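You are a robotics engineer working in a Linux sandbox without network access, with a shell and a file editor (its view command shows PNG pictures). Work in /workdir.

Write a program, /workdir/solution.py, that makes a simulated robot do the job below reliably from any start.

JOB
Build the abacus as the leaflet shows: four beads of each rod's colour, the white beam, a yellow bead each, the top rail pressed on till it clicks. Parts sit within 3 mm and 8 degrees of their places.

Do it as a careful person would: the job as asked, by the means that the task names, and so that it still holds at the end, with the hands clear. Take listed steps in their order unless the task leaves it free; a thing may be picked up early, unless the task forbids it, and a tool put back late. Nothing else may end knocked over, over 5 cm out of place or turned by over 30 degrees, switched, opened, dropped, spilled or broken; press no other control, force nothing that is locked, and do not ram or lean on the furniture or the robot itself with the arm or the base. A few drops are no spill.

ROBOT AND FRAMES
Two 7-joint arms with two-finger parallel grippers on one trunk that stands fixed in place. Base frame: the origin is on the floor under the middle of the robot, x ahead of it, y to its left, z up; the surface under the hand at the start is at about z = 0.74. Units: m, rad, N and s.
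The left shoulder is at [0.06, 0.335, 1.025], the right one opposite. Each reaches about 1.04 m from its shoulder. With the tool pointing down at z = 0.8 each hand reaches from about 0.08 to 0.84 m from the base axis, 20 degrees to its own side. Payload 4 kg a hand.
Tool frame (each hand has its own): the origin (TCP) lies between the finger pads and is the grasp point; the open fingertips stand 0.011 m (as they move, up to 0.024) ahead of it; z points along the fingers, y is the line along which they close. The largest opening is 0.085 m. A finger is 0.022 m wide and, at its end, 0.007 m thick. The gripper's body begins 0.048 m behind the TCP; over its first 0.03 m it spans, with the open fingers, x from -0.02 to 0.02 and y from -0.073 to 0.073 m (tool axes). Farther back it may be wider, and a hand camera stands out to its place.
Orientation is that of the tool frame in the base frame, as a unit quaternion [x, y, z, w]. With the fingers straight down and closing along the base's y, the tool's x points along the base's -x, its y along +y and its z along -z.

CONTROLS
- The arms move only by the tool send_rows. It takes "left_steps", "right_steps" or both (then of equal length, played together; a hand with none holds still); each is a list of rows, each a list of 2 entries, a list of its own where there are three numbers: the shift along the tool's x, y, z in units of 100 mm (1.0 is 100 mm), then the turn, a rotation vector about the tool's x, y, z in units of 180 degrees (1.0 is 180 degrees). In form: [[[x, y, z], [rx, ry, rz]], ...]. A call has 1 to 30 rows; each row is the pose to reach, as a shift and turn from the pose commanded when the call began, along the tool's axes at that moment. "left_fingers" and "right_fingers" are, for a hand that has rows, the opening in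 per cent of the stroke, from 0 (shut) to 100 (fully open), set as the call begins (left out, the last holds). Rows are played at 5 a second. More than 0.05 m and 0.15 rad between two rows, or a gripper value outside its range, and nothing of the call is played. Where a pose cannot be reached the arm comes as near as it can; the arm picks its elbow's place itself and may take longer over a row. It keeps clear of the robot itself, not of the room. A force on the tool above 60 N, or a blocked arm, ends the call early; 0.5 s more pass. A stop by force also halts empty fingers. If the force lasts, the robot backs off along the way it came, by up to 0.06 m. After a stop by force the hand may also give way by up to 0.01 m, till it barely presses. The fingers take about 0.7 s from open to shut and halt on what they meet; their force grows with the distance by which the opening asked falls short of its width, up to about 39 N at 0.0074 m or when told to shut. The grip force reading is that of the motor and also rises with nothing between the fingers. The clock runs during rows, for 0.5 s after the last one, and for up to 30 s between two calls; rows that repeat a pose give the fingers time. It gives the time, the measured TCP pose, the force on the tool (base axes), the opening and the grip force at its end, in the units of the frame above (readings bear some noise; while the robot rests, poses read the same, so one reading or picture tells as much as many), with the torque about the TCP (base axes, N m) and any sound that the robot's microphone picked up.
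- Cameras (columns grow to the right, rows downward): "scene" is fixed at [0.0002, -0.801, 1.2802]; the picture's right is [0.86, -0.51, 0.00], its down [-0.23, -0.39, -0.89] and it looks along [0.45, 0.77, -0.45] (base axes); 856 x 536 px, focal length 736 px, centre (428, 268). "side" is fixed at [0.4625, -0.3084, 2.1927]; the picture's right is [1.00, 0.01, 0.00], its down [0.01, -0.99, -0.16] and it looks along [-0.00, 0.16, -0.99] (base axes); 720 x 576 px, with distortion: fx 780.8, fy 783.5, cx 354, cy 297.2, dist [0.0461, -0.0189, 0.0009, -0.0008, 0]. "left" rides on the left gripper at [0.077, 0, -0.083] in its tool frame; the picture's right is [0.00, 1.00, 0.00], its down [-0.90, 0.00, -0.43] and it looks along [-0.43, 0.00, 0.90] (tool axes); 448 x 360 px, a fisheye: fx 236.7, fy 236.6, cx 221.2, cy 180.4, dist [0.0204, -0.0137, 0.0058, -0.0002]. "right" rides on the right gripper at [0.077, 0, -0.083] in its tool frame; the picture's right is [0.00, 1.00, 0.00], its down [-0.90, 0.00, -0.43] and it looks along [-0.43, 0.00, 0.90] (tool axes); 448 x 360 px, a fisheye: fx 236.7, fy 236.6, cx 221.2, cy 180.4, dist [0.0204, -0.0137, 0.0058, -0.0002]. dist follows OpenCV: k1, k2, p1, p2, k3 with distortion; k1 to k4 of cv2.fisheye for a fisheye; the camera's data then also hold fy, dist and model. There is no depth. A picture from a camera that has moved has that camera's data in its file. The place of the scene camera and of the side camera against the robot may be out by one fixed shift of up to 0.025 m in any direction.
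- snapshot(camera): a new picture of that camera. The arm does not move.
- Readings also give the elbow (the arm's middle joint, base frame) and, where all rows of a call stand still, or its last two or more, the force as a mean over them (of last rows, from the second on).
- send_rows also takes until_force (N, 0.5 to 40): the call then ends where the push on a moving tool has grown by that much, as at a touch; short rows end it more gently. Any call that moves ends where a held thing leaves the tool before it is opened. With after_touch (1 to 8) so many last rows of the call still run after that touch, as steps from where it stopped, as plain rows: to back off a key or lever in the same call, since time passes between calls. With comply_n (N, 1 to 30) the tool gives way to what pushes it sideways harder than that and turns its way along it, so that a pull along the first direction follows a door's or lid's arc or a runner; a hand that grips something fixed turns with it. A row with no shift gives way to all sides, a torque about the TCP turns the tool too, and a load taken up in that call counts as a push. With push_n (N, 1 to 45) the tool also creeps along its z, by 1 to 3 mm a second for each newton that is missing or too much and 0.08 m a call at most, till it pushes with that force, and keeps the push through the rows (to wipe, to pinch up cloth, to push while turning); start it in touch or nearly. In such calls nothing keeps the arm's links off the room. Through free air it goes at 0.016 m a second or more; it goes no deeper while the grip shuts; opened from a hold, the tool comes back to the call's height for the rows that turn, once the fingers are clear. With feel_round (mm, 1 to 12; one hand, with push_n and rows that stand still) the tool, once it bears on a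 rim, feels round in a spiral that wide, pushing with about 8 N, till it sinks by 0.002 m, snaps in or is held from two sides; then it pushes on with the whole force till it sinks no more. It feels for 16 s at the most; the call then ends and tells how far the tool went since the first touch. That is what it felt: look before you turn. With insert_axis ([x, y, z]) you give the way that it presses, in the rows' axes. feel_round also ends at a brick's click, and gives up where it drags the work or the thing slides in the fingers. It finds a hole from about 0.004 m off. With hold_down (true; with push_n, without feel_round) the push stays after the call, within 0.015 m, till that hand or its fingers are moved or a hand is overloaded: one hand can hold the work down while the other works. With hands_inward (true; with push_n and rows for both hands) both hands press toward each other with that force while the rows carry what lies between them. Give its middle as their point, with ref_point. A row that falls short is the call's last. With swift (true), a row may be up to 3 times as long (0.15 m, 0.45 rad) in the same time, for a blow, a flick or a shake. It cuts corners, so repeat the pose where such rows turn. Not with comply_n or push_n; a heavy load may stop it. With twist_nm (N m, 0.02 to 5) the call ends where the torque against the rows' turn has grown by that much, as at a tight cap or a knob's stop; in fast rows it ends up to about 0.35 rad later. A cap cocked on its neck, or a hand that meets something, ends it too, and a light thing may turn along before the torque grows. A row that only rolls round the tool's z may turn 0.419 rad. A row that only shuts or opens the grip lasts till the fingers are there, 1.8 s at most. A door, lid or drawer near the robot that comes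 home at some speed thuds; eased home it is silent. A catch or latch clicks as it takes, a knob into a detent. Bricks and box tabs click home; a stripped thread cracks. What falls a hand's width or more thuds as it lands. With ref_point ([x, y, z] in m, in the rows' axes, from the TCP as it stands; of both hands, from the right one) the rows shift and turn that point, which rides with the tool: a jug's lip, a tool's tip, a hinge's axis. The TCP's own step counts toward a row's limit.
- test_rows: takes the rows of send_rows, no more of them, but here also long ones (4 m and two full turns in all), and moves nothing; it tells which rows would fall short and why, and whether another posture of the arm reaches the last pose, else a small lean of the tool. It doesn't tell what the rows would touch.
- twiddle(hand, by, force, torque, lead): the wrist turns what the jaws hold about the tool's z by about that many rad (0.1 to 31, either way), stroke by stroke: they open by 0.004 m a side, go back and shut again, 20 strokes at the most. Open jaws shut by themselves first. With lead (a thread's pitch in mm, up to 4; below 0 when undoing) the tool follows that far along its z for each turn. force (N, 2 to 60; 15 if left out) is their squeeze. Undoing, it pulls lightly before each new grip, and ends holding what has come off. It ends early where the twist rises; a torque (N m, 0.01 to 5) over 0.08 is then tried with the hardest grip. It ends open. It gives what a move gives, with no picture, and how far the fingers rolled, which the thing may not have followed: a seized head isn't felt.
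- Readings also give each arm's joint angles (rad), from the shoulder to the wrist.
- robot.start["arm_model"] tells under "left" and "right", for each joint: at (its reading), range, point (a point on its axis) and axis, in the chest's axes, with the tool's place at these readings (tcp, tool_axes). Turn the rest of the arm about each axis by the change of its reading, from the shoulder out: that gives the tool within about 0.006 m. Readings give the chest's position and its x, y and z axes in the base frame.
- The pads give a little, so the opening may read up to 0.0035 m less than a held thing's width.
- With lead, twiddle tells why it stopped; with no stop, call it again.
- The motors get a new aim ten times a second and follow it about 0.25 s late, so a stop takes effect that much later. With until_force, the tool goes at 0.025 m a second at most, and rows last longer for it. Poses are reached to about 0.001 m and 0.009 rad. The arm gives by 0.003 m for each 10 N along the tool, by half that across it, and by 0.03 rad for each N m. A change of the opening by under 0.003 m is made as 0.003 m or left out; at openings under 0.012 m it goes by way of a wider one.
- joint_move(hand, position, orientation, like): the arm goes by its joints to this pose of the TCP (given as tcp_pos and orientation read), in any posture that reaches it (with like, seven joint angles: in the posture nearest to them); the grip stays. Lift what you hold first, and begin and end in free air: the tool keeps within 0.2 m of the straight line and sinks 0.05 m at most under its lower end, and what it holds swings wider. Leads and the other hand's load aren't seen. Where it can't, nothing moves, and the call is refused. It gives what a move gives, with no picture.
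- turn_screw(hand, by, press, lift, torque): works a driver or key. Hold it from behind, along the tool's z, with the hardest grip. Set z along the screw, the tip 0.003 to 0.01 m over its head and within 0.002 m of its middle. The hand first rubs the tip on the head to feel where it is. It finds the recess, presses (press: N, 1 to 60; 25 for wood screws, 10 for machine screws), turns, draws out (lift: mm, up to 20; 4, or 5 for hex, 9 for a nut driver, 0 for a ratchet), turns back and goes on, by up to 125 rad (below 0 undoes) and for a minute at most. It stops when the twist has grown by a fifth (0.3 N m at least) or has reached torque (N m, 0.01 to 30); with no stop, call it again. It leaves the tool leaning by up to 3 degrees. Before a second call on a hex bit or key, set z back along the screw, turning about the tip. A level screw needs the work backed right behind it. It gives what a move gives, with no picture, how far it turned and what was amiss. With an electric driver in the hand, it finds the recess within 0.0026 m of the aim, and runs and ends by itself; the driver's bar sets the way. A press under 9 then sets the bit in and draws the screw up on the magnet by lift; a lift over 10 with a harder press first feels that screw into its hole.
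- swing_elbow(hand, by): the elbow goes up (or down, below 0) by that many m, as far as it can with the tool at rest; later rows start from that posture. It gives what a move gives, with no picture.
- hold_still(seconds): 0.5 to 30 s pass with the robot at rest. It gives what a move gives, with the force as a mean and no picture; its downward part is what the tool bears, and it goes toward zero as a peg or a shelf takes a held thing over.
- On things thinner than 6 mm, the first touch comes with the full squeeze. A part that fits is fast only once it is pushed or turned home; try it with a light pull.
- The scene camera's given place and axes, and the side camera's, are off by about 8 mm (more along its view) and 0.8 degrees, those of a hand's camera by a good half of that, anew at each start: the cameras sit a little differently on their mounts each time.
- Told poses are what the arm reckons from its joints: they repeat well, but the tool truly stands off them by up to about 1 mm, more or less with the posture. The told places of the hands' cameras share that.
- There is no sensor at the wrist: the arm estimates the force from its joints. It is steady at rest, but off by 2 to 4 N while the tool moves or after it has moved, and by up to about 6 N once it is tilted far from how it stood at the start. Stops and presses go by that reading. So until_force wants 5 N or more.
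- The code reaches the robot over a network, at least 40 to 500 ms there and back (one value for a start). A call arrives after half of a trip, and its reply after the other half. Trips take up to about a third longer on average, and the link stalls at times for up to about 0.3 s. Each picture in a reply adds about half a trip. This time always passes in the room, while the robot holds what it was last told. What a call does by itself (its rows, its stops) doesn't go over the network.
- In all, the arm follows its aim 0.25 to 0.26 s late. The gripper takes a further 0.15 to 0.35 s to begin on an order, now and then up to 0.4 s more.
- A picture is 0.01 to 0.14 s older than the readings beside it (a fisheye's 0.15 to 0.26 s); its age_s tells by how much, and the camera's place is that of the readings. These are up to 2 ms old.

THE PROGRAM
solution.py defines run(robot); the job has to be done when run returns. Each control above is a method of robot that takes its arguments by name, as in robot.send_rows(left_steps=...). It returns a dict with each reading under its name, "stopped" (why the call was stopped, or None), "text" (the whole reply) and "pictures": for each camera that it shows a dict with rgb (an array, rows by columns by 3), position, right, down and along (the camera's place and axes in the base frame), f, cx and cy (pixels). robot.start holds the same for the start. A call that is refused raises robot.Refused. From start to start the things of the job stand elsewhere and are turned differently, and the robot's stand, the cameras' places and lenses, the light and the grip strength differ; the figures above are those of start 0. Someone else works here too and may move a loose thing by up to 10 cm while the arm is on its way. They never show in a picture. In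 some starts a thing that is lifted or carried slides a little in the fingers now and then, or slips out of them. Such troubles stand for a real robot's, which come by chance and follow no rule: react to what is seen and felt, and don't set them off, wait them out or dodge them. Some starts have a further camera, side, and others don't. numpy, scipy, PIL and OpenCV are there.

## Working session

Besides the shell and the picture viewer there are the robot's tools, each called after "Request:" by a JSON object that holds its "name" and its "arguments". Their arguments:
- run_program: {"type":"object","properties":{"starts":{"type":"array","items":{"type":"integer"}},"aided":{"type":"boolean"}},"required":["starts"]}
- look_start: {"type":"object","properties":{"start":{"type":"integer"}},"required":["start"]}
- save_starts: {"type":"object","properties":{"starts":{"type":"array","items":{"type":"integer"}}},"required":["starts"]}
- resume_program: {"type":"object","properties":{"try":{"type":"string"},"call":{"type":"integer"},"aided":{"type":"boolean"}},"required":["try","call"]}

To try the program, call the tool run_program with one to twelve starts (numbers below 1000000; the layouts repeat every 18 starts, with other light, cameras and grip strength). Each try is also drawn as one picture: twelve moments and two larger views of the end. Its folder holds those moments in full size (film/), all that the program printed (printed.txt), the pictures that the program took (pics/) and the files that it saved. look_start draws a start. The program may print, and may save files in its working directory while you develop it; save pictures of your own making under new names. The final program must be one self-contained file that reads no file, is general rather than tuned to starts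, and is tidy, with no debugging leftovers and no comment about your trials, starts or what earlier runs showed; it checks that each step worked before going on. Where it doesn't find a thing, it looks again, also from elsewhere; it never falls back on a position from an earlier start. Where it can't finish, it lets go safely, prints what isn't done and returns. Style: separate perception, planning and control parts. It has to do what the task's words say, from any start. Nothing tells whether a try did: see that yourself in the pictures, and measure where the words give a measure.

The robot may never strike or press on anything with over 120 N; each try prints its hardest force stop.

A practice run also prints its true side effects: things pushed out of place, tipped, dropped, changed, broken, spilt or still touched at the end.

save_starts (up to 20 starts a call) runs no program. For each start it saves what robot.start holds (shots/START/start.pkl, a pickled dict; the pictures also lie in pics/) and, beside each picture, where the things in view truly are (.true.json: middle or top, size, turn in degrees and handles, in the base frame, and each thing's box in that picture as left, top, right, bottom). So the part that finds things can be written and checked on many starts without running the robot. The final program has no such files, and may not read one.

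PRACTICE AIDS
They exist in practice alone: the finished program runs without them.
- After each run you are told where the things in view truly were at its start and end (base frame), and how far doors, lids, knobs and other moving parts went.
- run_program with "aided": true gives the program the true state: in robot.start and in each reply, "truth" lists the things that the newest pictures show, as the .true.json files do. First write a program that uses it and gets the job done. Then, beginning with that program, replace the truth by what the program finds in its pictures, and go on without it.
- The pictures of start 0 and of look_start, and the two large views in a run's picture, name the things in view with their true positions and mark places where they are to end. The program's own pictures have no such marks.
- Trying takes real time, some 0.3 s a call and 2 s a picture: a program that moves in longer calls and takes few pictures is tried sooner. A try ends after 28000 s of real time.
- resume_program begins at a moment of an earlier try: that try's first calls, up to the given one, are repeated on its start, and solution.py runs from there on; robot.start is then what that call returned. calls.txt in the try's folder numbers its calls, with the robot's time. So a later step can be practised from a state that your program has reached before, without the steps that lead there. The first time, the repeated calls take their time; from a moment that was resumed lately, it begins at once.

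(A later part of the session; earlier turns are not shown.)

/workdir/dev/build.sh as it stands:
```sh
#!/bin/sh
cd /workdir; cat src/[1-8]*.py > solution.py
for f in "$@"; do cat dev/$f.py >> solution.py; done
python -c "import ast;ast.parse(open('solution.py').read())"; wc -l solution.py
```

```bash
cd /workdir && cat src/60_arm.py src/70_plan.py
```

```text
# ============================================================================
# Planning
# ============================================================================

ROW_LENGTH, ROW_TURN = 0.035, 0.13
TRAVEL_Z = TABLE_Z + RAIL_TOP + 0.015
APPROACH = 0.06


def pointing_down(place, yaw, lean=(0, 0, 0)):
    """A tool pose; the lean is a rotation vector in the tool's axes."""
    return frame(place, turn(UP * yaw) @ FINGERS_DOWN @ turn(lean))


def yaw_and_lean(pose):
    lean = turn_between(-pose[2, :3], UP)
    return yaw_of(pose[:3, :3] @ lean.T @ FINGERS_DOWN), rotvec(lean)


def backed(pose, distance):
    return shifted(pose, -distance * pose[:3, 2])


def glide(start, end, laps=0, step=ROW_LENGTH):
    """The poses from start to end, a row apart; laps adds whole turns about the upright."""
    (yaw, lean), (end_yaw, end_lean) = yaw_and_lean(start), yaw_and_lean(end)
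    shift, swing, sway = end[:3, 3] - start[:3, 3], wrap(end_yaw - yaw) + 2 * np.pi * laps, end_lean - lean
    rows = max(1, int(np.ceil(max(np.linalg.norm(shift) / step, (abs(swing) + np.linalg.norm(sway)) / ROW_TURN))))
    return [pointing_down(start[:3, 3] + shift * k, yaw + swing * k, lean + sway * k)
            for k in np.arange(1, rows + 1) / rows]


class Arm:
    """The kinematics of one arm."""

    MOST_STRETCH, LEAST_STRETCH = 0.98, 0.35
    MOST_TILT = 65 * DEG
    ROLL_PER_YAW = 0.88
    EASY_POSTURE = [0.0, 0.2, 0.0, 1.7, 0.0, 1.2, 0.0]

    def __init__(self, start, name):
        model = start["arm_model"][name]
        chest = frame(start["chest position"], Rotation.from_matrix(np.transpose(start["chest axes"])).as_matrix())
        self.side = 1 if name == "left" else -1
        self.angles, self.limits = np.array(model["at"]), np.array(model["range"])
        self.points, self.axes = apply(chest, model["point"]), unit(model["axis"]) @ chest[:3, :3].T
        self.tool = chest @ frame(model["tcp"], Rotation.from_matrix(np.transpose(model["tool_axes"])).as_matrix())
        self.shoulder, elbow, wrist = self.points[[1, 3, 5]]
        self.span = np.linalg.norm(elbow - self.shoulder) + np.linalg.norm(wrist - elbow)
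        self.hand_length = np.linalg.norm(self.tool[:3, 3] - wrist)
        self.parked = pointing_down((0.42, 0.36 * self.side, 1.06), np.pi)

    def forward(self, angles):
        """The tool's pose, and a point and the axis of each joint."""
        carry, points, axes = np.eye(4), [], []
        for point, axis, change in zip(self.points, self.axes, angles - self.angles):
            points.append(apply(carry, point))
            axes.append(carry[:3, :3] @ axis)
            spin = turn(axis * change)
            carry = carry @ frame(point - spin @ point, spin)
        return carry @ self.tool, np.array(points), np.array(axes)

    def elbows(self, angles, path):
        """The elbow's places while the tool follows the path by least joint motion; None if it cannot."""
        elbows = []
        for goal in path:
            for _ in range(6):
                tool, points, axes = self.forward(angles)
                error = np.r_[goal[:3, 3] - tool[:3, 3], rotvec(goal[:3, :3] @ tool[:3, :3].T)]
                if np.abs(error).max() < 2 * MM:
                    break
                slopes = np.vstack([np.cross(axes, tool[:3, 3] - points).T, axes.T])
                angles = angles + slopes.T @ np.linalg.solve(slopes @ slopes.T + 1e-6 * np.eye(6), error)
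            else:
                return None
            if np.any((angles < self.limits[:, 0] + 0.05) | (angles > self.limits[:, 1] - 0.05)):
                return None
            elbows.append(points[3])
        return np.array(elbows)

    def wrist(self, poses):
        """The wrist's place as seen from the shoulder."""
        return poses[..., :3, 3] - self.hand_length * poses[..., :3, 2] - self.shoulder

    def bearing(self, poses):
        wrist = self.wrist(poses)
        return np.arctan2(wrist[..., 1], wrist[..., 0])

    def strain(self, poses):
        """How awkward tool poses are for this arm; infinite out of reach."""
        stretch = np.linalg.norm(self.wrist(poses), axis=-1) / self.span
        roll = wrap(np.arctan2(poses[..., 0, 1], -poses[..., 1, 1]) - self.bearing(poses))
        tilt = np.arccos(np.clip(-poses[..., 2, 2], -1, 1))
        across = -self.side * poses[..., 1, 3]
        cost = (2 * (roll / np.pi) ** 4 + (tilt / (45 * DEG)) ** 2 + 2 * ramp(across, 0, 0.3) ** 2
                + ramp(stretch, 0.93, self.MOST_STRETCH) ** 2 + 3 * ramp(stretch, 0.55, self.LEAST_STRETCH) ** 2)
        within = (stretch < self.MOST_STRETCH) & (stretch > self.LEAST_STRETCH) & (tilt < self.MOST_TILT)
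        return np.where(within, cost, np.inf)

    def drawn_in(self, pose):
        """The pose, shifted level toward the shoulder as far as reach demands."""
        wrist = self.wrist(pose)
        excess = np.hypot(*wrist[:2]) - np.sqrt((self.MOST_STRETCH * self.span) ** 2 - wrist[2] ** 2) + 0.1 * MM
        return shifted(pose, -unit(wrist * [1, 1, 0]) * max(excess, 0))

    def path(self, start, stops, roll):
        """Glides through the stops, turning the way round that the last joint, now at roll, has room for."""
        path = []
        for stop in stops:
            swing = wrap(yaw_and_lean(stop)[0] - yaw_and_lean(start)[0]) - (self.bearing(stop) - self.bearing(start))
            rolls = {laps: roll - self.side * self.ROLL_PER_YAW * (swing + 2 * np.pi * laps) for laps in (0, -1, 1)}
            laps = 0 if abs(rolls[0]) < 2.9 else min(rolls, key=lambda laps: abs(rolls[laps]))
            if max(offset(start, stop)) > 0.1 * MM or not path:
                path += glide(start, stop, laps)
            start, roll = stop, rolls[laps]
        return path


Grip = namedtuple("Grip", "cost hand body tool width opening")
Threading = namedtuple("Threading", "cost tool lift")
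Handover = namedtuple("Handover", "cost offer taking width")
Drag = namedtuple("Drag", "cost hand body tool shift")


def cheapest(bounds, assess, patience=40):
    """The option of least cost. The bounds are lower limits of the costs; assess gives an option or None."""
    best = None
    for index in np.argsort(bounds)[:patience]:
        if not np.isfinite(bounds[index]) or (best and best[0] <= bounds[index] + 0.05):
            break
        option = assess(index)
        if option and (best is None or option[0] < best[0]):
            best = option
    return best


@functools.lru_cache(maxsize=None)
def grip_table(name, side=0):
    """Tool poses in a part's frame that grip it from one side, and their costs, by way of gripping and by depth.

    The fingers close across the part. The tool may pitch about their line, and for a bar also roll a little.
    """
    width, height = section(name, side)
    if is_bead(name):
        spins, pitches, rolls = range(0, 360, 15), (*range(-60, 61, 12), 75, -75, 90), (0,)
        shifts, least_depth = {0: 0.0, 4: 0.3, -4: 0.3, 7: 1.0, -7: 1.0}, 0.0
    else:
        spins, pitches, rolls = (0, 180), (0, 12, -12, 24, -24), (0, 6, -6, 12, -12, 18, -18, 24, -24)
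        shifts = {-10: 0.0, -30: 0.4, -50: 1.0, -70: 2.0, -85: 4.0, 40: 3.0, 75: 4.0}
        least_depth = 3 * MM - height / 2
    depths = height / 2 - np.arange(1, 10) * 1.5 * MM
    poses, costs = [], []
    for spin, pitch, roll, shift in itertools.product(spins, pitches, rolls, shifts):
        tool = pointing_down((0, 0, 0), 0, rotvec(turn(Y * pitch * DEG) @ turn(X * roll * DEG)))
        tool = shifted(tool, shift * MM * (tool[:3, 0] if is_bead(name) else X))
        poses.append([spun(SIDES[side], spin * DEG) @ backed(tool, fingertip(width) - depth) for depth in depths])
        cost = shifts[shift] + (pitch / 30) ** 2 + (roll / 10) ** 2 + (depths[0] - depths) / (7.5 * MM)
        spare = depths - least_depth - width / 2 * abs(np.sin(roll * DEG))
        costs.append(np.where(spare > -1e-6, cost + 2 * ramp(spare, 3 * MM, 0), np.inf))
    return np.array(poses), np.array(costs)


def squared_hold(name, hold):
    """A part's pose in the tool frame, with the turns that make no difference to the part taken out."""
    if not is_bead(name):
        return hold
    z = hold[:3, 2] * (-1 if hold[2, 2] > 0 else 1)
    y = unit(Y - z[1] * z)
    return frame(hold[:3, 3], np.c_[np.cross(y, z), y, z])


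def flat_hold(hold):
    """The hold of a bar once its sides lie flat against the pads."""
    across = hold[:3, np.abs(hold[1, :3]).argmax()]
    return frame(hold[:3, 3], turn_between(across * np.sign(across[1]), Y) @ hold[:3, :3])


class Planner:
    """Chooses grips, places and paths. Only one hand is out at a time: the other is taken to be parked."""

    ARM_ROOM = 0.07
    REGRIP_COST = 4.0
    MOST_FALL = 0.088
    RELEASE_SLACK = 10 * MM
    MIDDLE = 0.5, 0.0
    MEETING_PLACE = 0.54, -0.2, TRAVEL_Z + 0.04

    def __init__(self, scene, hands):
        self.scene, self.hands = scene, hands
        self.failed_grips = []

    def fixtures(self, hand):
        """What a hand must keep well away from."""
        parked = [Body("hand", hand_solids(STROKE), other.arm.parked) for other in self.hands if other is not hand]
        return self.scene.standing + [self.scene.wall] + parked

    def raised(self, hand, pose):
        """The pose, lifted till the hand and its load clear everything on the table."""
        return hand.arm.drawn_in(shifted(pose, UP * max(0, TRAVEL_Z - lowest(hand.solids(), pose))))

    def can_follow(self, hand, path):
        """Whether the arm can take the tool along a path, with the elbow off the wall and the forearm off the base."""
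        elbows = hand.arm.elbows(hand.angles, path)
        if elbows is None or elbows[:, 1].max() > max(self.scene.wall.place[1] - self.ARM_ROOM, elbows[0, 1] + 2 * MM):
            return False
        wrists = hand.arm.shoulder + hand.arm.wrist(np.array(path))
        forearm = np.concatenate([wrists + share * (elbows - wrists) for share in (0.2, 0.4, 0.6, 0.8)])
        return all(solid.distance(apply(inverse(body.pose), forearm)).min() > self.ARM_ROOM
                   for body in self.scene.standing for solid in body.bulk)

    def route(self, hand, goal, then=()):
        """A free path for the hand to the goal, from where it can go on through the poses in then; or None."""
        over, onto = self.raised(hand, hand.aim), self.raised(hand, goal)
        inward = shifted(onto, hand.arm.parked[:3, 3] * [1, 0.5, 1] - onto[:3, 3])
        ways = [[over, onto, goal], [over, inward, onto, goal], [over, self.raised(hand, backed(goal, 0.1)), goal]]
        if flat_distance(hand.aim[:3, 3], goal[:3, 3]) < 0.12:
            ways.insert(0, [goal])
        bodies = self.fixtures(hand) + self.scene.loose + self.scene.floors
        bodies += [Body("hand", other.solids(), other.pose) for other in self.hands if other is not hand and other.held]
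        for stops in ways:
            path = hand.arm.path(hand.aim, stops, hand.angles[6])
            checked = [hand.aim] + [pose for a, b in zip([hand.aim] + path, path) for pose in glide(a, b, step=0.015)]
            gaps = clearance(hand.solids(), checked, bodies, 0.008)
            if gaps.min() > min(gaps[0], gaps[-1]) - 2 * MM and self.can_follow(hand, path + list(then)):
                return path
        return None

    def grip(self, hand, body, step):
        """The best grip of this hand on a lying part, or None."""
        best = self._grip(hand, body, step, 13 * MM, 0.0)
        if best is None or best.cost > 2.0:
            best = min(filter(None, (best, self._grip(hand, body, step, 7 * MM, 0.6))), default=None,
                       key=lambda grip: grip.cost)
        return best

    def _grip(self, hand, body, step, slack, extra):
        side = side_facing(body.name, body.pose)
        width = section(body.name, side)[0]
        solids, floors = hand_solids(width + slack), self.scene.floors
        table, costs = grip_table(body.name, side)
        tools = body.pose @ table
        costs = extra + costs + hand.arm.strain(tools)
        open_to = np.isfinite(costs)
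        tips = solids[:2] + finger_solids(width)[:2]
        costs[open_to] += np.where(clearance(tips, tools[open_to], floors, 2 * MM) > 1.1 * MM, 0, np.inf)
        ways = np.flatnonzero(np.isfinite(costs).any(1))
        depths = costs[ways].argmin(1)
        tools, costs, table = tools[ways, depths], costs[ways, depths], table[ways, depths]
        if not len(ways):
            return None

        lifted = tools + np.outer(np.r_[UP, 0], [0, 0, 0, 5 * MM])
        room = np.minimum(clearance(solids, tools, [other for other in self.scene.loose if other is not body], 0.008),
                          clearance(solids, lifted, floors, 0.008))
        berth = clearance(solids, tools, self.fixtures(hand), 0.02)
        costs += np.where((room > MM) & (berth > 4 * MM), 3 * (1 - room / 0.008) ** 2 + 2 * (1 - berth / 0.02) ** 2, np.inf)
        costs += 0.15 * np.linalg.norm(tools[:, :3, 1] - hand.pose[:3, 1], axis=1)
        for failed in self.failed_grips:
            alike = np.linalg.norm(tools[:, :3, 3] - failed[:3, 3], axis=1) < 0.02
            costs += 1.5 * alike * (tools[:, :3, 1] @ failed[:3, 1]) ** 8
        holds = [squared_hold(body.name, inverse(pose)) for pose in table]
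        _, samples, groups = np.unique(np.round([(*hold[:3, 2], hold[0, 3]) for hold in holds], 2) + 0.0, axis=0,
                                       return_index=True, return_inverse=True)
        grouped = [np.where(groups == group, costs, np.inf) for group in range(len(samples))]

        def assess_tool(index):
            before = backed(tools[index], APPROACH)
            approach = glide(before, tools[index], step=0.01)
            if (clearance(solids, approach, self.fixtures(hand) + self.scene.loose, 0.008).min() > 0.5 * MM
                    and self.route(hand, hand.arm.drawn_in(before), approach)):
                return Grip(costs[index], hand, body, tools[index], width, width + slack)
            return None

        def assess_hold(group):
            grip = cheapest(grouped[group], assess_tool, 8)
            return grip and grip._replace(cost=grip.cost + self._onward(hand, holds[grouped[group].argmin()], step))

        return cheapest([alike.min() + min(self._seatings(hand, holds[sample], step)[1].min(), self.REGRIP_COST)
                         for alike, sample in zip(grouped, samples)], assess_hold, 15)

    def _onward(self, hand, hold, step):
        """What it costs to get a part that is held so to its seat, if need be by way of another grip."""
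        threading = self.threading(hand, hold, step)
        return min(threading.cost, self.REGRIP_COST) if threading else self.REGRIP_COST

    def _seatings(self, hand, hold, step):
        """The tool's poses that have a part, held so, in its seat, and how awkward each is."""
        spins = np.arange(0, 360, 15 if is_bead(step.name) else 180) * DEG
        tools = self.scene.base.pose @ step.seat @ np.array([upright((0, 0, 0), spin) for spin in spins]) @ inverse(hold)
        over_rods = frame(UP * (RAIL_TOP + 5 * MM + KINDS[step.name].height / 2 - step.seat[2, 3])) @ tools
        return tools, hand.arm.strain(over_rods) + 0.5 * np.sin(spins) ** 2

    def threading(self, hand, hold, step, like=None):
        """How to bring a part that is held so to its seat: the tool's pose there, and how far above to let go.

        Given an earlier plan to be like, it keeps to that unless another is clearly better.
        """
        kind, bead = KINDS[step.name], is_bead(step.name)
        if abs(hold[1, 2]) > np.sin((15 if bead else 3) * DEG):
            return None
        top = TRAVEL_Z - TABLE_Z + kind.height / 2 - step.seat[2, 3]
        most = min(self.MOST_FALL, ROD_TOP - 0.02 + kind.height / 2 - step.seat[2, 3]) if bead else 0.0
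        tools, bounds = self._seatings(hand, hold, step)
        if like:
            bounds += [0.5 * (offset(tool, like.tool)[1] > 8 * DEG) for tool in tools]
        lifts = np.linspace(top, 0, int(top / (3 * MM)) + 1)
        solids = hand_solids(kind.width + self.RELEASE_SLACK)

        def assess(index):
            descent = [shifted(tools[index], UP * lift) for lift in lifts]
            free = np.logical_and.accumulate(clearance(solids, descent, self.fixtures(hand), 4 * MM) > 3 * MM)
            if not free[0] or lifts[free][-1] > most:
                return None
            fall = lifts[free][-1]
            return Threading(bounds[index] + bead * ramp(fall, most - 0.025, most + 1e-6), tools[index], fall)

        return cheapest(bounds, assess)

    def resting(self, hand, step):
        """The tool's pose that lays the held part on a free spot of the table, handy for a better grip; or None."""
        name, hold = step.name, hand.hold
        kind = KINDS[name]
        plain = [(other, pitch, inverse(pointing_down((0, 0, 0), 0, Y * pitch * DEG) @ frame(-UP * 0.016)))
                 for other in self.hands for pitch in (0, 12, 24)]
        taker, _, best_hold = min(plain, key=lambda way: way[1] / 50 + self._onward(way[0], way[2], step))
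        spins = np.arange(0, 360, 30) * DEG
        spots = itertools.product(np.arange(0.33, 0.66, 0.025), np.arange(-0.4, 0.41, 0.025))
        rests = np.array([upright((x, y, TABLE_Z + kind.height / 2), spin) for x, y in spots for spin in spins])
        level = upright((0, 0, 0)) @ inverse(hold)
        excess = max(0, angle_between(level[:3, 2], -UP) - 35 * DEG)
        tipped = frame(axes=turn(unit(np.cross(level[:3, 2], -UP)) * excess))
        solids = hand_solids(kind.width + self.RELEASE_SLACK) + finger_solids(kind.width)
        floor = min(lowest(kind.solids, tipped), lowest(solids, tipped @ level) - MM)
        tools = rests @ shifted(tipped @ level, UP * (-kind.height / 2 - floor))

        length = (kind.width if is_bead(name) else BAR_LENGTH) / 2 / MM
        footprint = [box((-length, -kind.width / 2 / MM, -5), (length, kind.width / 2 / MM, 20))]
        costs = hand.arm.strain(tools) + np.minimum(taker.arm.strain(rests @ inverse(best_hold)),
                                                    taker.arm.strain(rests @ spun(np.eye(4), np.pi) @ inverse(best_hold)))
        costs += 2 * np.linalg.norm(tools[:, :2, 3] - hand.pose[:2, 3], axis=1)
        costs[rests[:, 0, 3] - np.abs(rests[:, 0, 0]) * length * MM < 0.3] = np.inf
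        open_to = np.isfinite(costs)
        room = clearance(footprint, rests[open_to], self.scene.loose + self.scene.boards, 0.04)
        berth = clearance(footprint, rests[open_to], self.scene.standing, 0.11)
        costs[open_to] += np.where((room > 0.015) & (berth > 0.05), 2 * (1 - room / 0.04) + 3 * (1 - berth / 0.11), np.inf)

        def assess(index):
            tool = tools[index]
            above = shifted(tool, UP * APPROACH)
            if (clearance(solids, [tool], self.fixtures(hand) + self.scene.loose)[0] > 0.008
                    and self.route(hand, above, glide(above, tool))):
                return costs[index], tool
            return None

        best = cheapest(costs, assess)

    def dragging(self, hand, bead):
        """How the shut fingertips, set on a bead's top, draw it into the open; or None."""
        top = bead.place + UP * (bead.place[2] - lowest(bead.bulk, bead.pose))
        tools = np.array([pointing_down(top, yaw * DEG, Y * pitch * DEG)
                          @ frame((np.clip(pitch, -11, 11) * MM, 0, -fingertip(0.0)))
                          for yaw in range(0, 360, 15) for pitch in (0, 20, -20, 35, -35, 50, -50, 62)])
        solids, others = hand_solids(0.0), [body for body in self.scene.loose if body is not bead]
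        obstacles = self.fixtures(hand) + others
        room = clearance(solids, tools, obstacles + self.scene.floors, 0.012)
        strains = np.where(room > 3 * MM, hand.arm.strain(tools) + 2 * (1 - room / 0.012), np.inf)

        shifts = [turn(UP * way * DEG) @ X * length for way in range(0, 360, 15) for length in (0.04, 0.07, 0.1)]
        prospects = []
        for shift in shifts:
            track = [shifted(bead.pose, shift * share + UP * 2 * MM) for share in np.linspace(0, 1, 11)]
            gaps, end = clearance(bead.bulk, track, obstacles + self.scene.floors, MM), track[-1][:3, 3]
            berth = clearance(bead.bulk, track[-1:], self.scene.standing, 0.1)[0]
            space = clearance(bead.bulk, track[-1:], others, 0.025)[0]
            prospects.append(np.inf if gaps.min() < gaps[0] - MM else
                             2 * (1 - berth / 0.1) + 2 * (1 - space / 0.025) + 10 * flat_distance(end, self.MIDDLE))

        def assess(index):
            tool, shift = tools[index // len(shifts)], shifts[index % len(shifts)]
            start, end = shifted(tool, UP * 6 * MM), shifted(tool, shift)
            path = glide(backed(start, APPROACH), start, step=0.01) + glide(tool, end, step=0.01)
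            if (clearance(solids, path + [backed(end, APPROACH / 2)], obstacles, 4 * MM).min() > 3 * MM
                    and self.route(hand, backed(start, APPROACH), path)):
                return Drag(costs[index], hand, bead, tool, shift)
            return None

        costs = np.add.outer(strains, prospects).ravel()
        return cheapest(costs, assess, 200)

    def handover(self, giver, taker):
        """How a bar is turned by a quarter toward its top: the giver's pose, and the taker's in the bar's frame."""
        name, options = giver.held, []
        offers = [pointing_down(self.MEETING_PLACE, yaw * DEG, X * roll * DEG)
                  for yaw in range(0, 360, 20) for roll in (45, -45)]
        for side in (1, 3) if side_facing(name, giver.hold, -UP) == 2 else (0,):
            table, costs = grip_table(name, side)
            takings, costs = table[np.arange(len(table)), costs.argmin(1)], costs.min(1)
            for offer in offers:
                tools = offer @ giver.hold @ takings
                own_sides = taker.arm.side * (offer[1, 2] - tools[:, 1, 2]) > 1.0
                apart = own_sides & (np.linalg.norm(tools[:, :3, 3] - offer[:3, 3], axis=1) > 0.06)
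                totals = np.where(apart, costs + giver.arm.strain(offer) + taker.arm.strain(tools), np.inf)
                options.append(Handover(totals.min(), offer, takings[totals.argmin()], section(name, side)[0]))

        def assess(index):
            option = options[index]
            tool = option.offer @ giver.hold @ option.taking
            approach = glide(backed(tool, APPROACH), tool, step=0.01)
            offering = Body("hand", hand_solids(STROKE / 2), option.offer)
            if (clearance(hand_solids(STROKE / 2), approach, [offering] + self.scene.standing).min() > 0.015
                    and self.route(giver, option.offer)
                    and self.can_follow(taker, taker.arm.path(taker.aim, approach[:1], taker.angles[6]) + approach)):
                return option
            return None

        return cheapest([option.cost for option in options], assess)

    def lookout(self, hand, step, tool):
        """From where the hand sees both the held part and the rods: above the seat, or with a bar beside it."""
        pose, across = self.raised(hand, tool), self.scene.base.pose[:3, 1]
        if is_bead(step.name):
            return pose
        return hand.arm.drawn_in(shifted(pose, -0.1 * across * np.sign(across @ hand.arm.wrist(pose))))

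    def inspections(self, hand, seat):
        """Poses that look at a seat from either side of the row of rods, the handier one first."""
        sides = []
        for side in (1, -1):
            place = apply(self.scene.base.pose, (seat[0, 3], side * 0.1, 0))
            poses = [self.raised(hand, pointing_down(place, yaw_of(self.scene.base.pose) + spin)) for spin in (0, np.pi)]
            pose = min(poses, key=lambda pose: hand.arm.strain(pose) + offset(pose, hand.pose)[1] / np.pi)
            sides.append((np.linalg.norm(hand.arm.wrist(pose)) + flat_distance(pose[:3, 3], place), side, pose))
        return [pose for _, _, pose in sorted(sides)]

    def pressing(self, hand, point):
        """The tool's pose, as upright as reach allows, with the shut fingertips at a point."""
        outward = unit((point - hand.arm.shoulder) * [1, 1, 0])
        yaw = np.arctan2(outward[1], outward[0]) + np.pi
        tools = [backed(pointing_down(point, yaw, Y * lean * DEG), fingertip(0.0)) for lean in range(0, 36, 5)]
        return next((tool for tool in tools if np.isfinite(hand.arm.strain(shifted(tool, UP * 0.02)))), None)
```

```bash
cd /workdir && cat dev/lib.py dev/dev.py dev/brief.py dev/mkresume.py dev/t35.py; ls runs | tail -20
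```

```text
import pickle,glob,json,time,sys
for _f in sorted(glob.glob('/workdir/src/[1-8]*.py')): exec(compile(open(_f).read(),_f,'exec'))
np.set_printoptions(precision=2,suppress=True,linewidth=200)
def overlay(view,bodies,others=(),S=3,reach=2.0,crop=None):
    im=cv2.resize(view.rgb[...,::-1].clip(0,255).astype('uint8'),None,fx=S,fy=S,interpolation=cv2.INTER_CUBIC)
    for b in bodies:
        t=Trace(view,b,list(bodies)+list(others),reach)
        for p,n,o,s in zip(t.pixels,t.normals,t.offsets,t.strengths):
            q=(p+0.5)*S-0.5
            cv2.circle(im,tuple(np.round(q*16).astype(int)),14,(0,255,0) if s>0.15 and abs(o)<1 else ((0,200,255) if s>0.15 else (255,0,255)),-1,cv2.LINE_AA,4)
    if crop: im=im[crop[1]*S:crop[3]*S,crop[0]*S:crop[2]*S]
    return im
def tile(ims,n,path='/workdir/dev/a.png'):
    h=max(i.shape[0] for i in ims);w=max(i.shape[1] for i in ims)
    ims=[np.pad(i,((0,h-i.shape[0]),(0,w-i.shape[1]),(0,0))) for i in ims]
    while len(ims)%n: ims.append(np.zeros_like(ims[0]))
    cv2.imwrite(path,np.vstack([np.hstack(ims[i:i+n]) for i in range(0,len(ims),n)]))
def truth(start):
    th={}
    for f in glob.glob(f'/workdir/shots/{start%18}/pics/*.true.json'):
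        for t in json.load(open(f))['things']: th[(t['name'],tuple(t['centre']))]=t
    return list(th.values())
import re,os
class Run:
    """Views of a recorded run by call number."""
    def __init__(s,name):
        s.dir=glob.glob(f'/workdir/runs/{name}*')[0]; s.log=pickle.load(open(s.dir+'/log.pkl','rb')); s.start=s.log[0][2]
        s.text=open(s.dir+'/debug.txt').read(); s.mounts={'left':Mount(),'right':Mount()}
        if os.path.exists(s.dir+'/states.pkl'): s.states=pickle.load(open(s.dir+'/states.pkl','rb'))
        else: s.states={}
        m=re.search(r'calibrate \S+ (.*)',s.text)
        if m:
            for h,(p,r) in zip(('left','right'),eval(m.group(1),{'array':np.array})): s.mounts[h].pose=frame(p*MM,turn(r*DEG))
        if s.states:
            for h,p in s.states[max(s.states)]['mounts'].items(): s.mounts[h].pose=p
        files=[f for f in sorted(glob.glob(s.dir+'/pics/*.png'),key=lambda f:int(os.path.basename(f).split('_')[0])) if not os.path.basename(f).startswith('000')]
        s.snaps=[i for i,l in enumerate(s.log) if l[0]=='snapshot']; s.files=dict(zip(s.snaps,files))
    def view(s,n):
        h=s.log[n][1]['camera']; pic=dict(s.log[n][2]['pictures'][h]); pic['rgb']=cv2.imread(s.files[n])[...,::-1]
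        r=next(l[2] for l in s.log[n::-1] if h+'_tcp_pos' in l[2])
        return View(pic,s.mounts[h],frame(r[h+'_tcp_pos'],Rotation.from_quat(r[h+'_orientation']).as_matrix()),max(0,r[h+'_width']))
    def scene(s,n):
        st=s.states[max(k for k in s.states if k<=n)]; sc=Scene(); sc.dots=st['dots']; sc.wall.pose=st['wall']
        sc.base=Body('base',base_solids(sc.dots),st['base']); sc.leaflet=st['leaflet'] is not None and Body('leaflet',LEAFLET,st['leaflet']) or None
        for step in leaflet_steps(sc.dots)[:st['built']]: sc.build_in(step)
        sc.boards=[Body('board',BOARD,p) for p in st['boards']]; sc.loose=[part(n,p) for n,p in st['loose']]
        return sc
def crop_at(view,point,w=40,h=40):
    u,v=view.project(np.array([point]))[0].round().astype(int); u=np.clip(u,w,view.width-w); v=np.clip(v,h,view.height-h); return (u-w,v-h,u+w,v+h)


# ---- development only ----
import pickle, time, traceback
np.set_printoptions(precision=3, suppress=True, linewidth=200)
LOG = []; DBG = open('debug.txt', 'w'); _print = print
def dbg(*a): _print(*a, file=DBG, flush=True)
def print(*a): _print(*a); dbg('##', *a)
class Recorder:
    def __init__(s, robot): s.robot, s.start, s.Refused, s.n = robot, robot.start, robot.Refused, 0; LOG.append(('start', {}, robot.start))
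    def __getattr__(s, name):
        def call(**kw):
            r = getattr(s.robot, name)(**kw); s.n += 1; LOG.append((name, kw, r))
            if name != 'snapshot':
                h = kw.get('hand') or ('left' if 'left_steps' in kw else 'right')
                dbg(f'[{s.n}]', name, h, len(kw.get(h + '_steps', ())), {k: v for k, v in kw.items() if k.endswith(('fingers', 'force', '_n'))}, 't', r['clock'], r[h + '_tcp_pos'], 'q', np.round(r[h + '_joint angles'], 2).tolist(), 'ey', r[h + '_elbow'][1], 'w', r[h + '_width'], 'F', r[h + '_force'],
                    [l[:90] for l in r['text'].split('\n') if not l.startswith(('left', 'right', 'chest', 'clock', 'stops so'))])
            else:
                dbg(f'[{s.n}] snap', kw['camera']); sc = BUILDER[0].scene
                if sc.base: STATES[s.n] = dict(dots=sc.dots, wall=sc.wall.pose, base=sc.base.pose, leaflet=sc.leaflet and sc.leaflet.pose, built=len(sc.built), boards=[b.pose for b in sc.boards], loose=[(b.name, b.pose) for b in sc.loose], mounts={h.name: h.mount.pose for h in BUILDER[0].hands}, holds={h.name: (h.held, h.hold) for h in BUILDER[0].hands})
            return r
        return call
def _pose(p): return f'{(p[:3, 3] / MM).round(1)} yaw {yaw_of(p) / DEG:.1f} tilt {tilt_of(p) / DEG:.1f}'
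def _after(owner, name, say):
    old = getattr(owner, name) if not isinstance(owner, dict) else owner[name]
    def new(*a, **k):
        t = time.process_time(); r = old(*a, **k); dbg('   ', name, f'{time.process_time() - t:.1f}s', say(r, *a)); return r
    if isinstance(owner, dict): owner[name] = new
    else: setattr(owner, name, new)
_after(Scene, 'take_stock', lambda r, s, v: ''.join(f'\n      {b.name} {_pose(b.pose)}' for b in s.standing + [s.wall] + s.boards + s.loose))
_after(Scene, 'calibrate', lambda r, s, v: [((m.pose[:3, 3] / MM).round(1), (rotvec(m.pose[:3, :3]) / DEG).round(2)) for m in {id(x.mount): x.mount for x in v}.values()])
_after(Scene, 'check_base', lambda r, s, v, o=(): f'{r} {_pose(s.base.pose)} {np.round(match(s.base, [v], list(o) + s.standing[1:]), 2)}')
_after(Scene, 'review', lambda r, s, v, p, *a: f'n={len(s.loose)} ' + '; '.join(f'{b.name} {_pose(b.pose)}' for b in s.loose if flat_distance(b.place, p) < 0.02))
_after(Scene, 'shows_seated', lambda r, s, st, v: f'{st.title} {r} {np.round(bead_shows(part(st.name, s.base.pose @ st.seat), v, [s.base] + s.loose) if is_bead(st.name) else match(part(st.name, s.base.pose @ st.seat), [v], [s.base]), 2)}')
_after(globals(), 'find_in_hand', lambda r, b, v, o: f'{r:.2f} {(apply(inverse(v[0].hand.pose), b.place) / MM).round(1)} axis {(v[0].hand.pose[:3, :3].T @ b.pose[:3, 2] / DEG).round(1)[:2]} {_pose(b.pose)}')
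_after(Builder, 'choose_grip', lambda g, *a: f'{g.hand.name} cost {g.cost:.2f} open {g.opening:.3f} {g.body.name} {_pose(g.body.pose)} yaw/lean {np.round(np.hstack(yaw_and_lean(g.tool)) / DEG)} hold {(inverse(g.tool) @ g.body.pose)[:3, 3].round(4) / MM} {((inverse(g.tool) @ g.body.pose)[:2, 2] / DEG).round()}')
_after(Builder, 'line_up', lambda p, *a: p and f'cost {p.cost:.2f} lift {p.lift / MM:.0f} yaw/lean {np.round(np.hstack(yaw_and_lean(p.tool)) / DEG)}')
_after(Scene, 'still_there', lambda r, s, b, v: f'{r} {_pose(b.pose)} {np.round(match(b, [v], s.obstacles(b)), 2)}')
_after(Planner, 'resting', lambda p, *a: p is not None and _pose(p))
BUILDER = []; STATES = {}; _init = Builder.__init__
def _new_init(self, robot): _init(self, robot); BUILDER.append(self)
Builder.__init__ = _new_init
_run = run
def run(robot):
    try: _run(Recorder(robot))
    except Exception: dbg(traceback.format_exc()); raise
    finally:
        for _, _, r in LOG[1:]:
            for p in r.get('pictures', {}).values(): p['rgb'] = None
        pickle.dump(LOG, open('log.pkl', 'wb')); pickle.dump(STATES, open('states.pkl', 'wb'))
_after(Scene, 'search', lambda r, s, v, p, *a: f'n={len(s.loose)} ' + '; '.join(f'{b.name} {_pose(b.pose)}' for b in s.loose if flat_distance(b.place, p) < 0.25))
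_after(Planner, 'handover', lambda p, *a: p and f'{p.cost:.2f} {_pose(p.offer)} taking {_pose(p.taking)}')
_after(globals(), 'holes_show', lambda r, b, f, v, o: f'{f} {r:.2f}')
_after(Planner, 'dragging', lambda g, *a: g and f'{g.hand.name} {g.cost:.2f} {_pose(g.body.pose)} {np.round(np.hstack(yaw_and_lean(g.tool)) / DEG)} {g.shift}')
import sys,re,glob
f=glob.glob(f'/workdir/runs/{sys.argv[1]}*/debug.txt')[0]; pat=sys.argv[2] if len(sys.argv)>2 else r'##|swing|False|shows_seated|resting'
n=''
for l in open(f):
    m=re.match(r'\[(\d+)\]',l)
    if m: n=m.group(1)
    if re.search(pat,l): print((l if m else f'({n})'+l[2:] if l.startswith('  ') else f'({n}) '+l).rstrip()[:int(sys.argv[3]) if len(sys.argv)>3 else 200])
"""mkresume.py RUN CALL [extra dev files]: builds a solution.py that goes on from that call of that run."""
import sys,base64,subprocess
exec(open('/workdir/dev/lib.py').read())
r=Run(sys.argv[1]); n=int(sys.argv[2]); st=dict(r.states[max(k for k in r.states if k<=n)])
last=next(l[2] for l in r.log[n::-1] if l[0]!='snapshot')
start={k:v for k,v in r.start.items() if k!='pictures'}
blob=base64.b64encode(pickle.dumps((start,st))).decode()
open('/workdir/dev/resume.py','w').write(f'''
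import base64
_START, _ST = pickle.loads(base64.b64decode("{blob}"))
def PRELUDE(self): pass
def _resumed(self):
    sc = self.scene; st = _ST; sc.dots = st['dots']; sc.wall.pose = st['wall']
    sc.base = Body('base', base_solids(sc.dots), st['base']); sc.leaflet = Body('leaflet', LEAFLET, st['leaflet'])
    self.steps = leaflet_steps(sc.dots)
    for _ in range(st['built']): sc.build_in(self.steps.pop(0))
    sc.boards = [Body('board', BOARD, p) for p in st['boards']]; sc.loose = [part(n, p) for n, p in st['loose']]
    for h in self.hands:
        h.mount.pose = st['mounts'][h.name]; h.held, h.hold = st['holds'][h.name]
        h._read(self.robot.hold_still(seconds=0.5))
    PRELUDE(self)
    while self.steps and self.do_step(self.steps[0]): self.scene.build_in(self.steps.pop(0))
Builder.build = _resumed
_rinit = Recorder.__init__
def _rnew(s, robot): _rinit(s, robot); s.start = _START; LOG[0] = ('start', {{}}, _START)
Recorder.__init__ = _rnew
''')
subprocess.run(['sh','/workdir/dev/build.sh','dev','resume']+sys.argv[3:])
exec(open('/workdir/dev/lib.py').read())
def offline(name,n):
    r=Run(name); sc=r.scene(n)
    class R: start=r.start
    b=Builder(R); b.scene=sc; b.planner.scene=sc; b.steps=leaflet_steps(sc.dots)
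    for h in b.hands:
        h.mount=r.mounts[h.name]
        h._read(next(l[2] for l in r.log[4::-1] if l[0]!='snapshot'))
    return r,b
def show(g): return g and f'{g.hand.name} {g.cost:.2f} {g.tool[:3,3]} {np.hstack(yaw_and_lean(g.tool))/DEG} hold {(inverse(g.tool)@g.body.pose)[:3,3]/MM} {getattr(g,"shift","")}'
if __name__=='__main__':
  for name,n,k in (('014_start7',220,11),('014_start7',300,11),('014_start9',128,3),('014_start9',77,2)):
    r,b=offline(name,n); step=b.steps[k]; print(name,n,step.title,[h.pose[:3,3] for h in b.hands])
    for body in b.scene.parts(step.name):
        for h in b.hands:
            t=time.process_time(); g=b.planner.grip(h,body,step); print('  grip',body.place,show(g),round(time.process_time()-t,1))
            t=time.process_time(); g=b.planner.dragging(h,body); print('  drag',show(g),round(time.process_time()-t,1))
011_start1
011_start2
011_start4
012_start4
013_start4
014_start10
014_start5
014_start6
014_start7
014_start8
014_start9
015_start7
016_start11
016_start12
016_start13
016_start14
016_start15
016_start16
016_start17
016_start9
```

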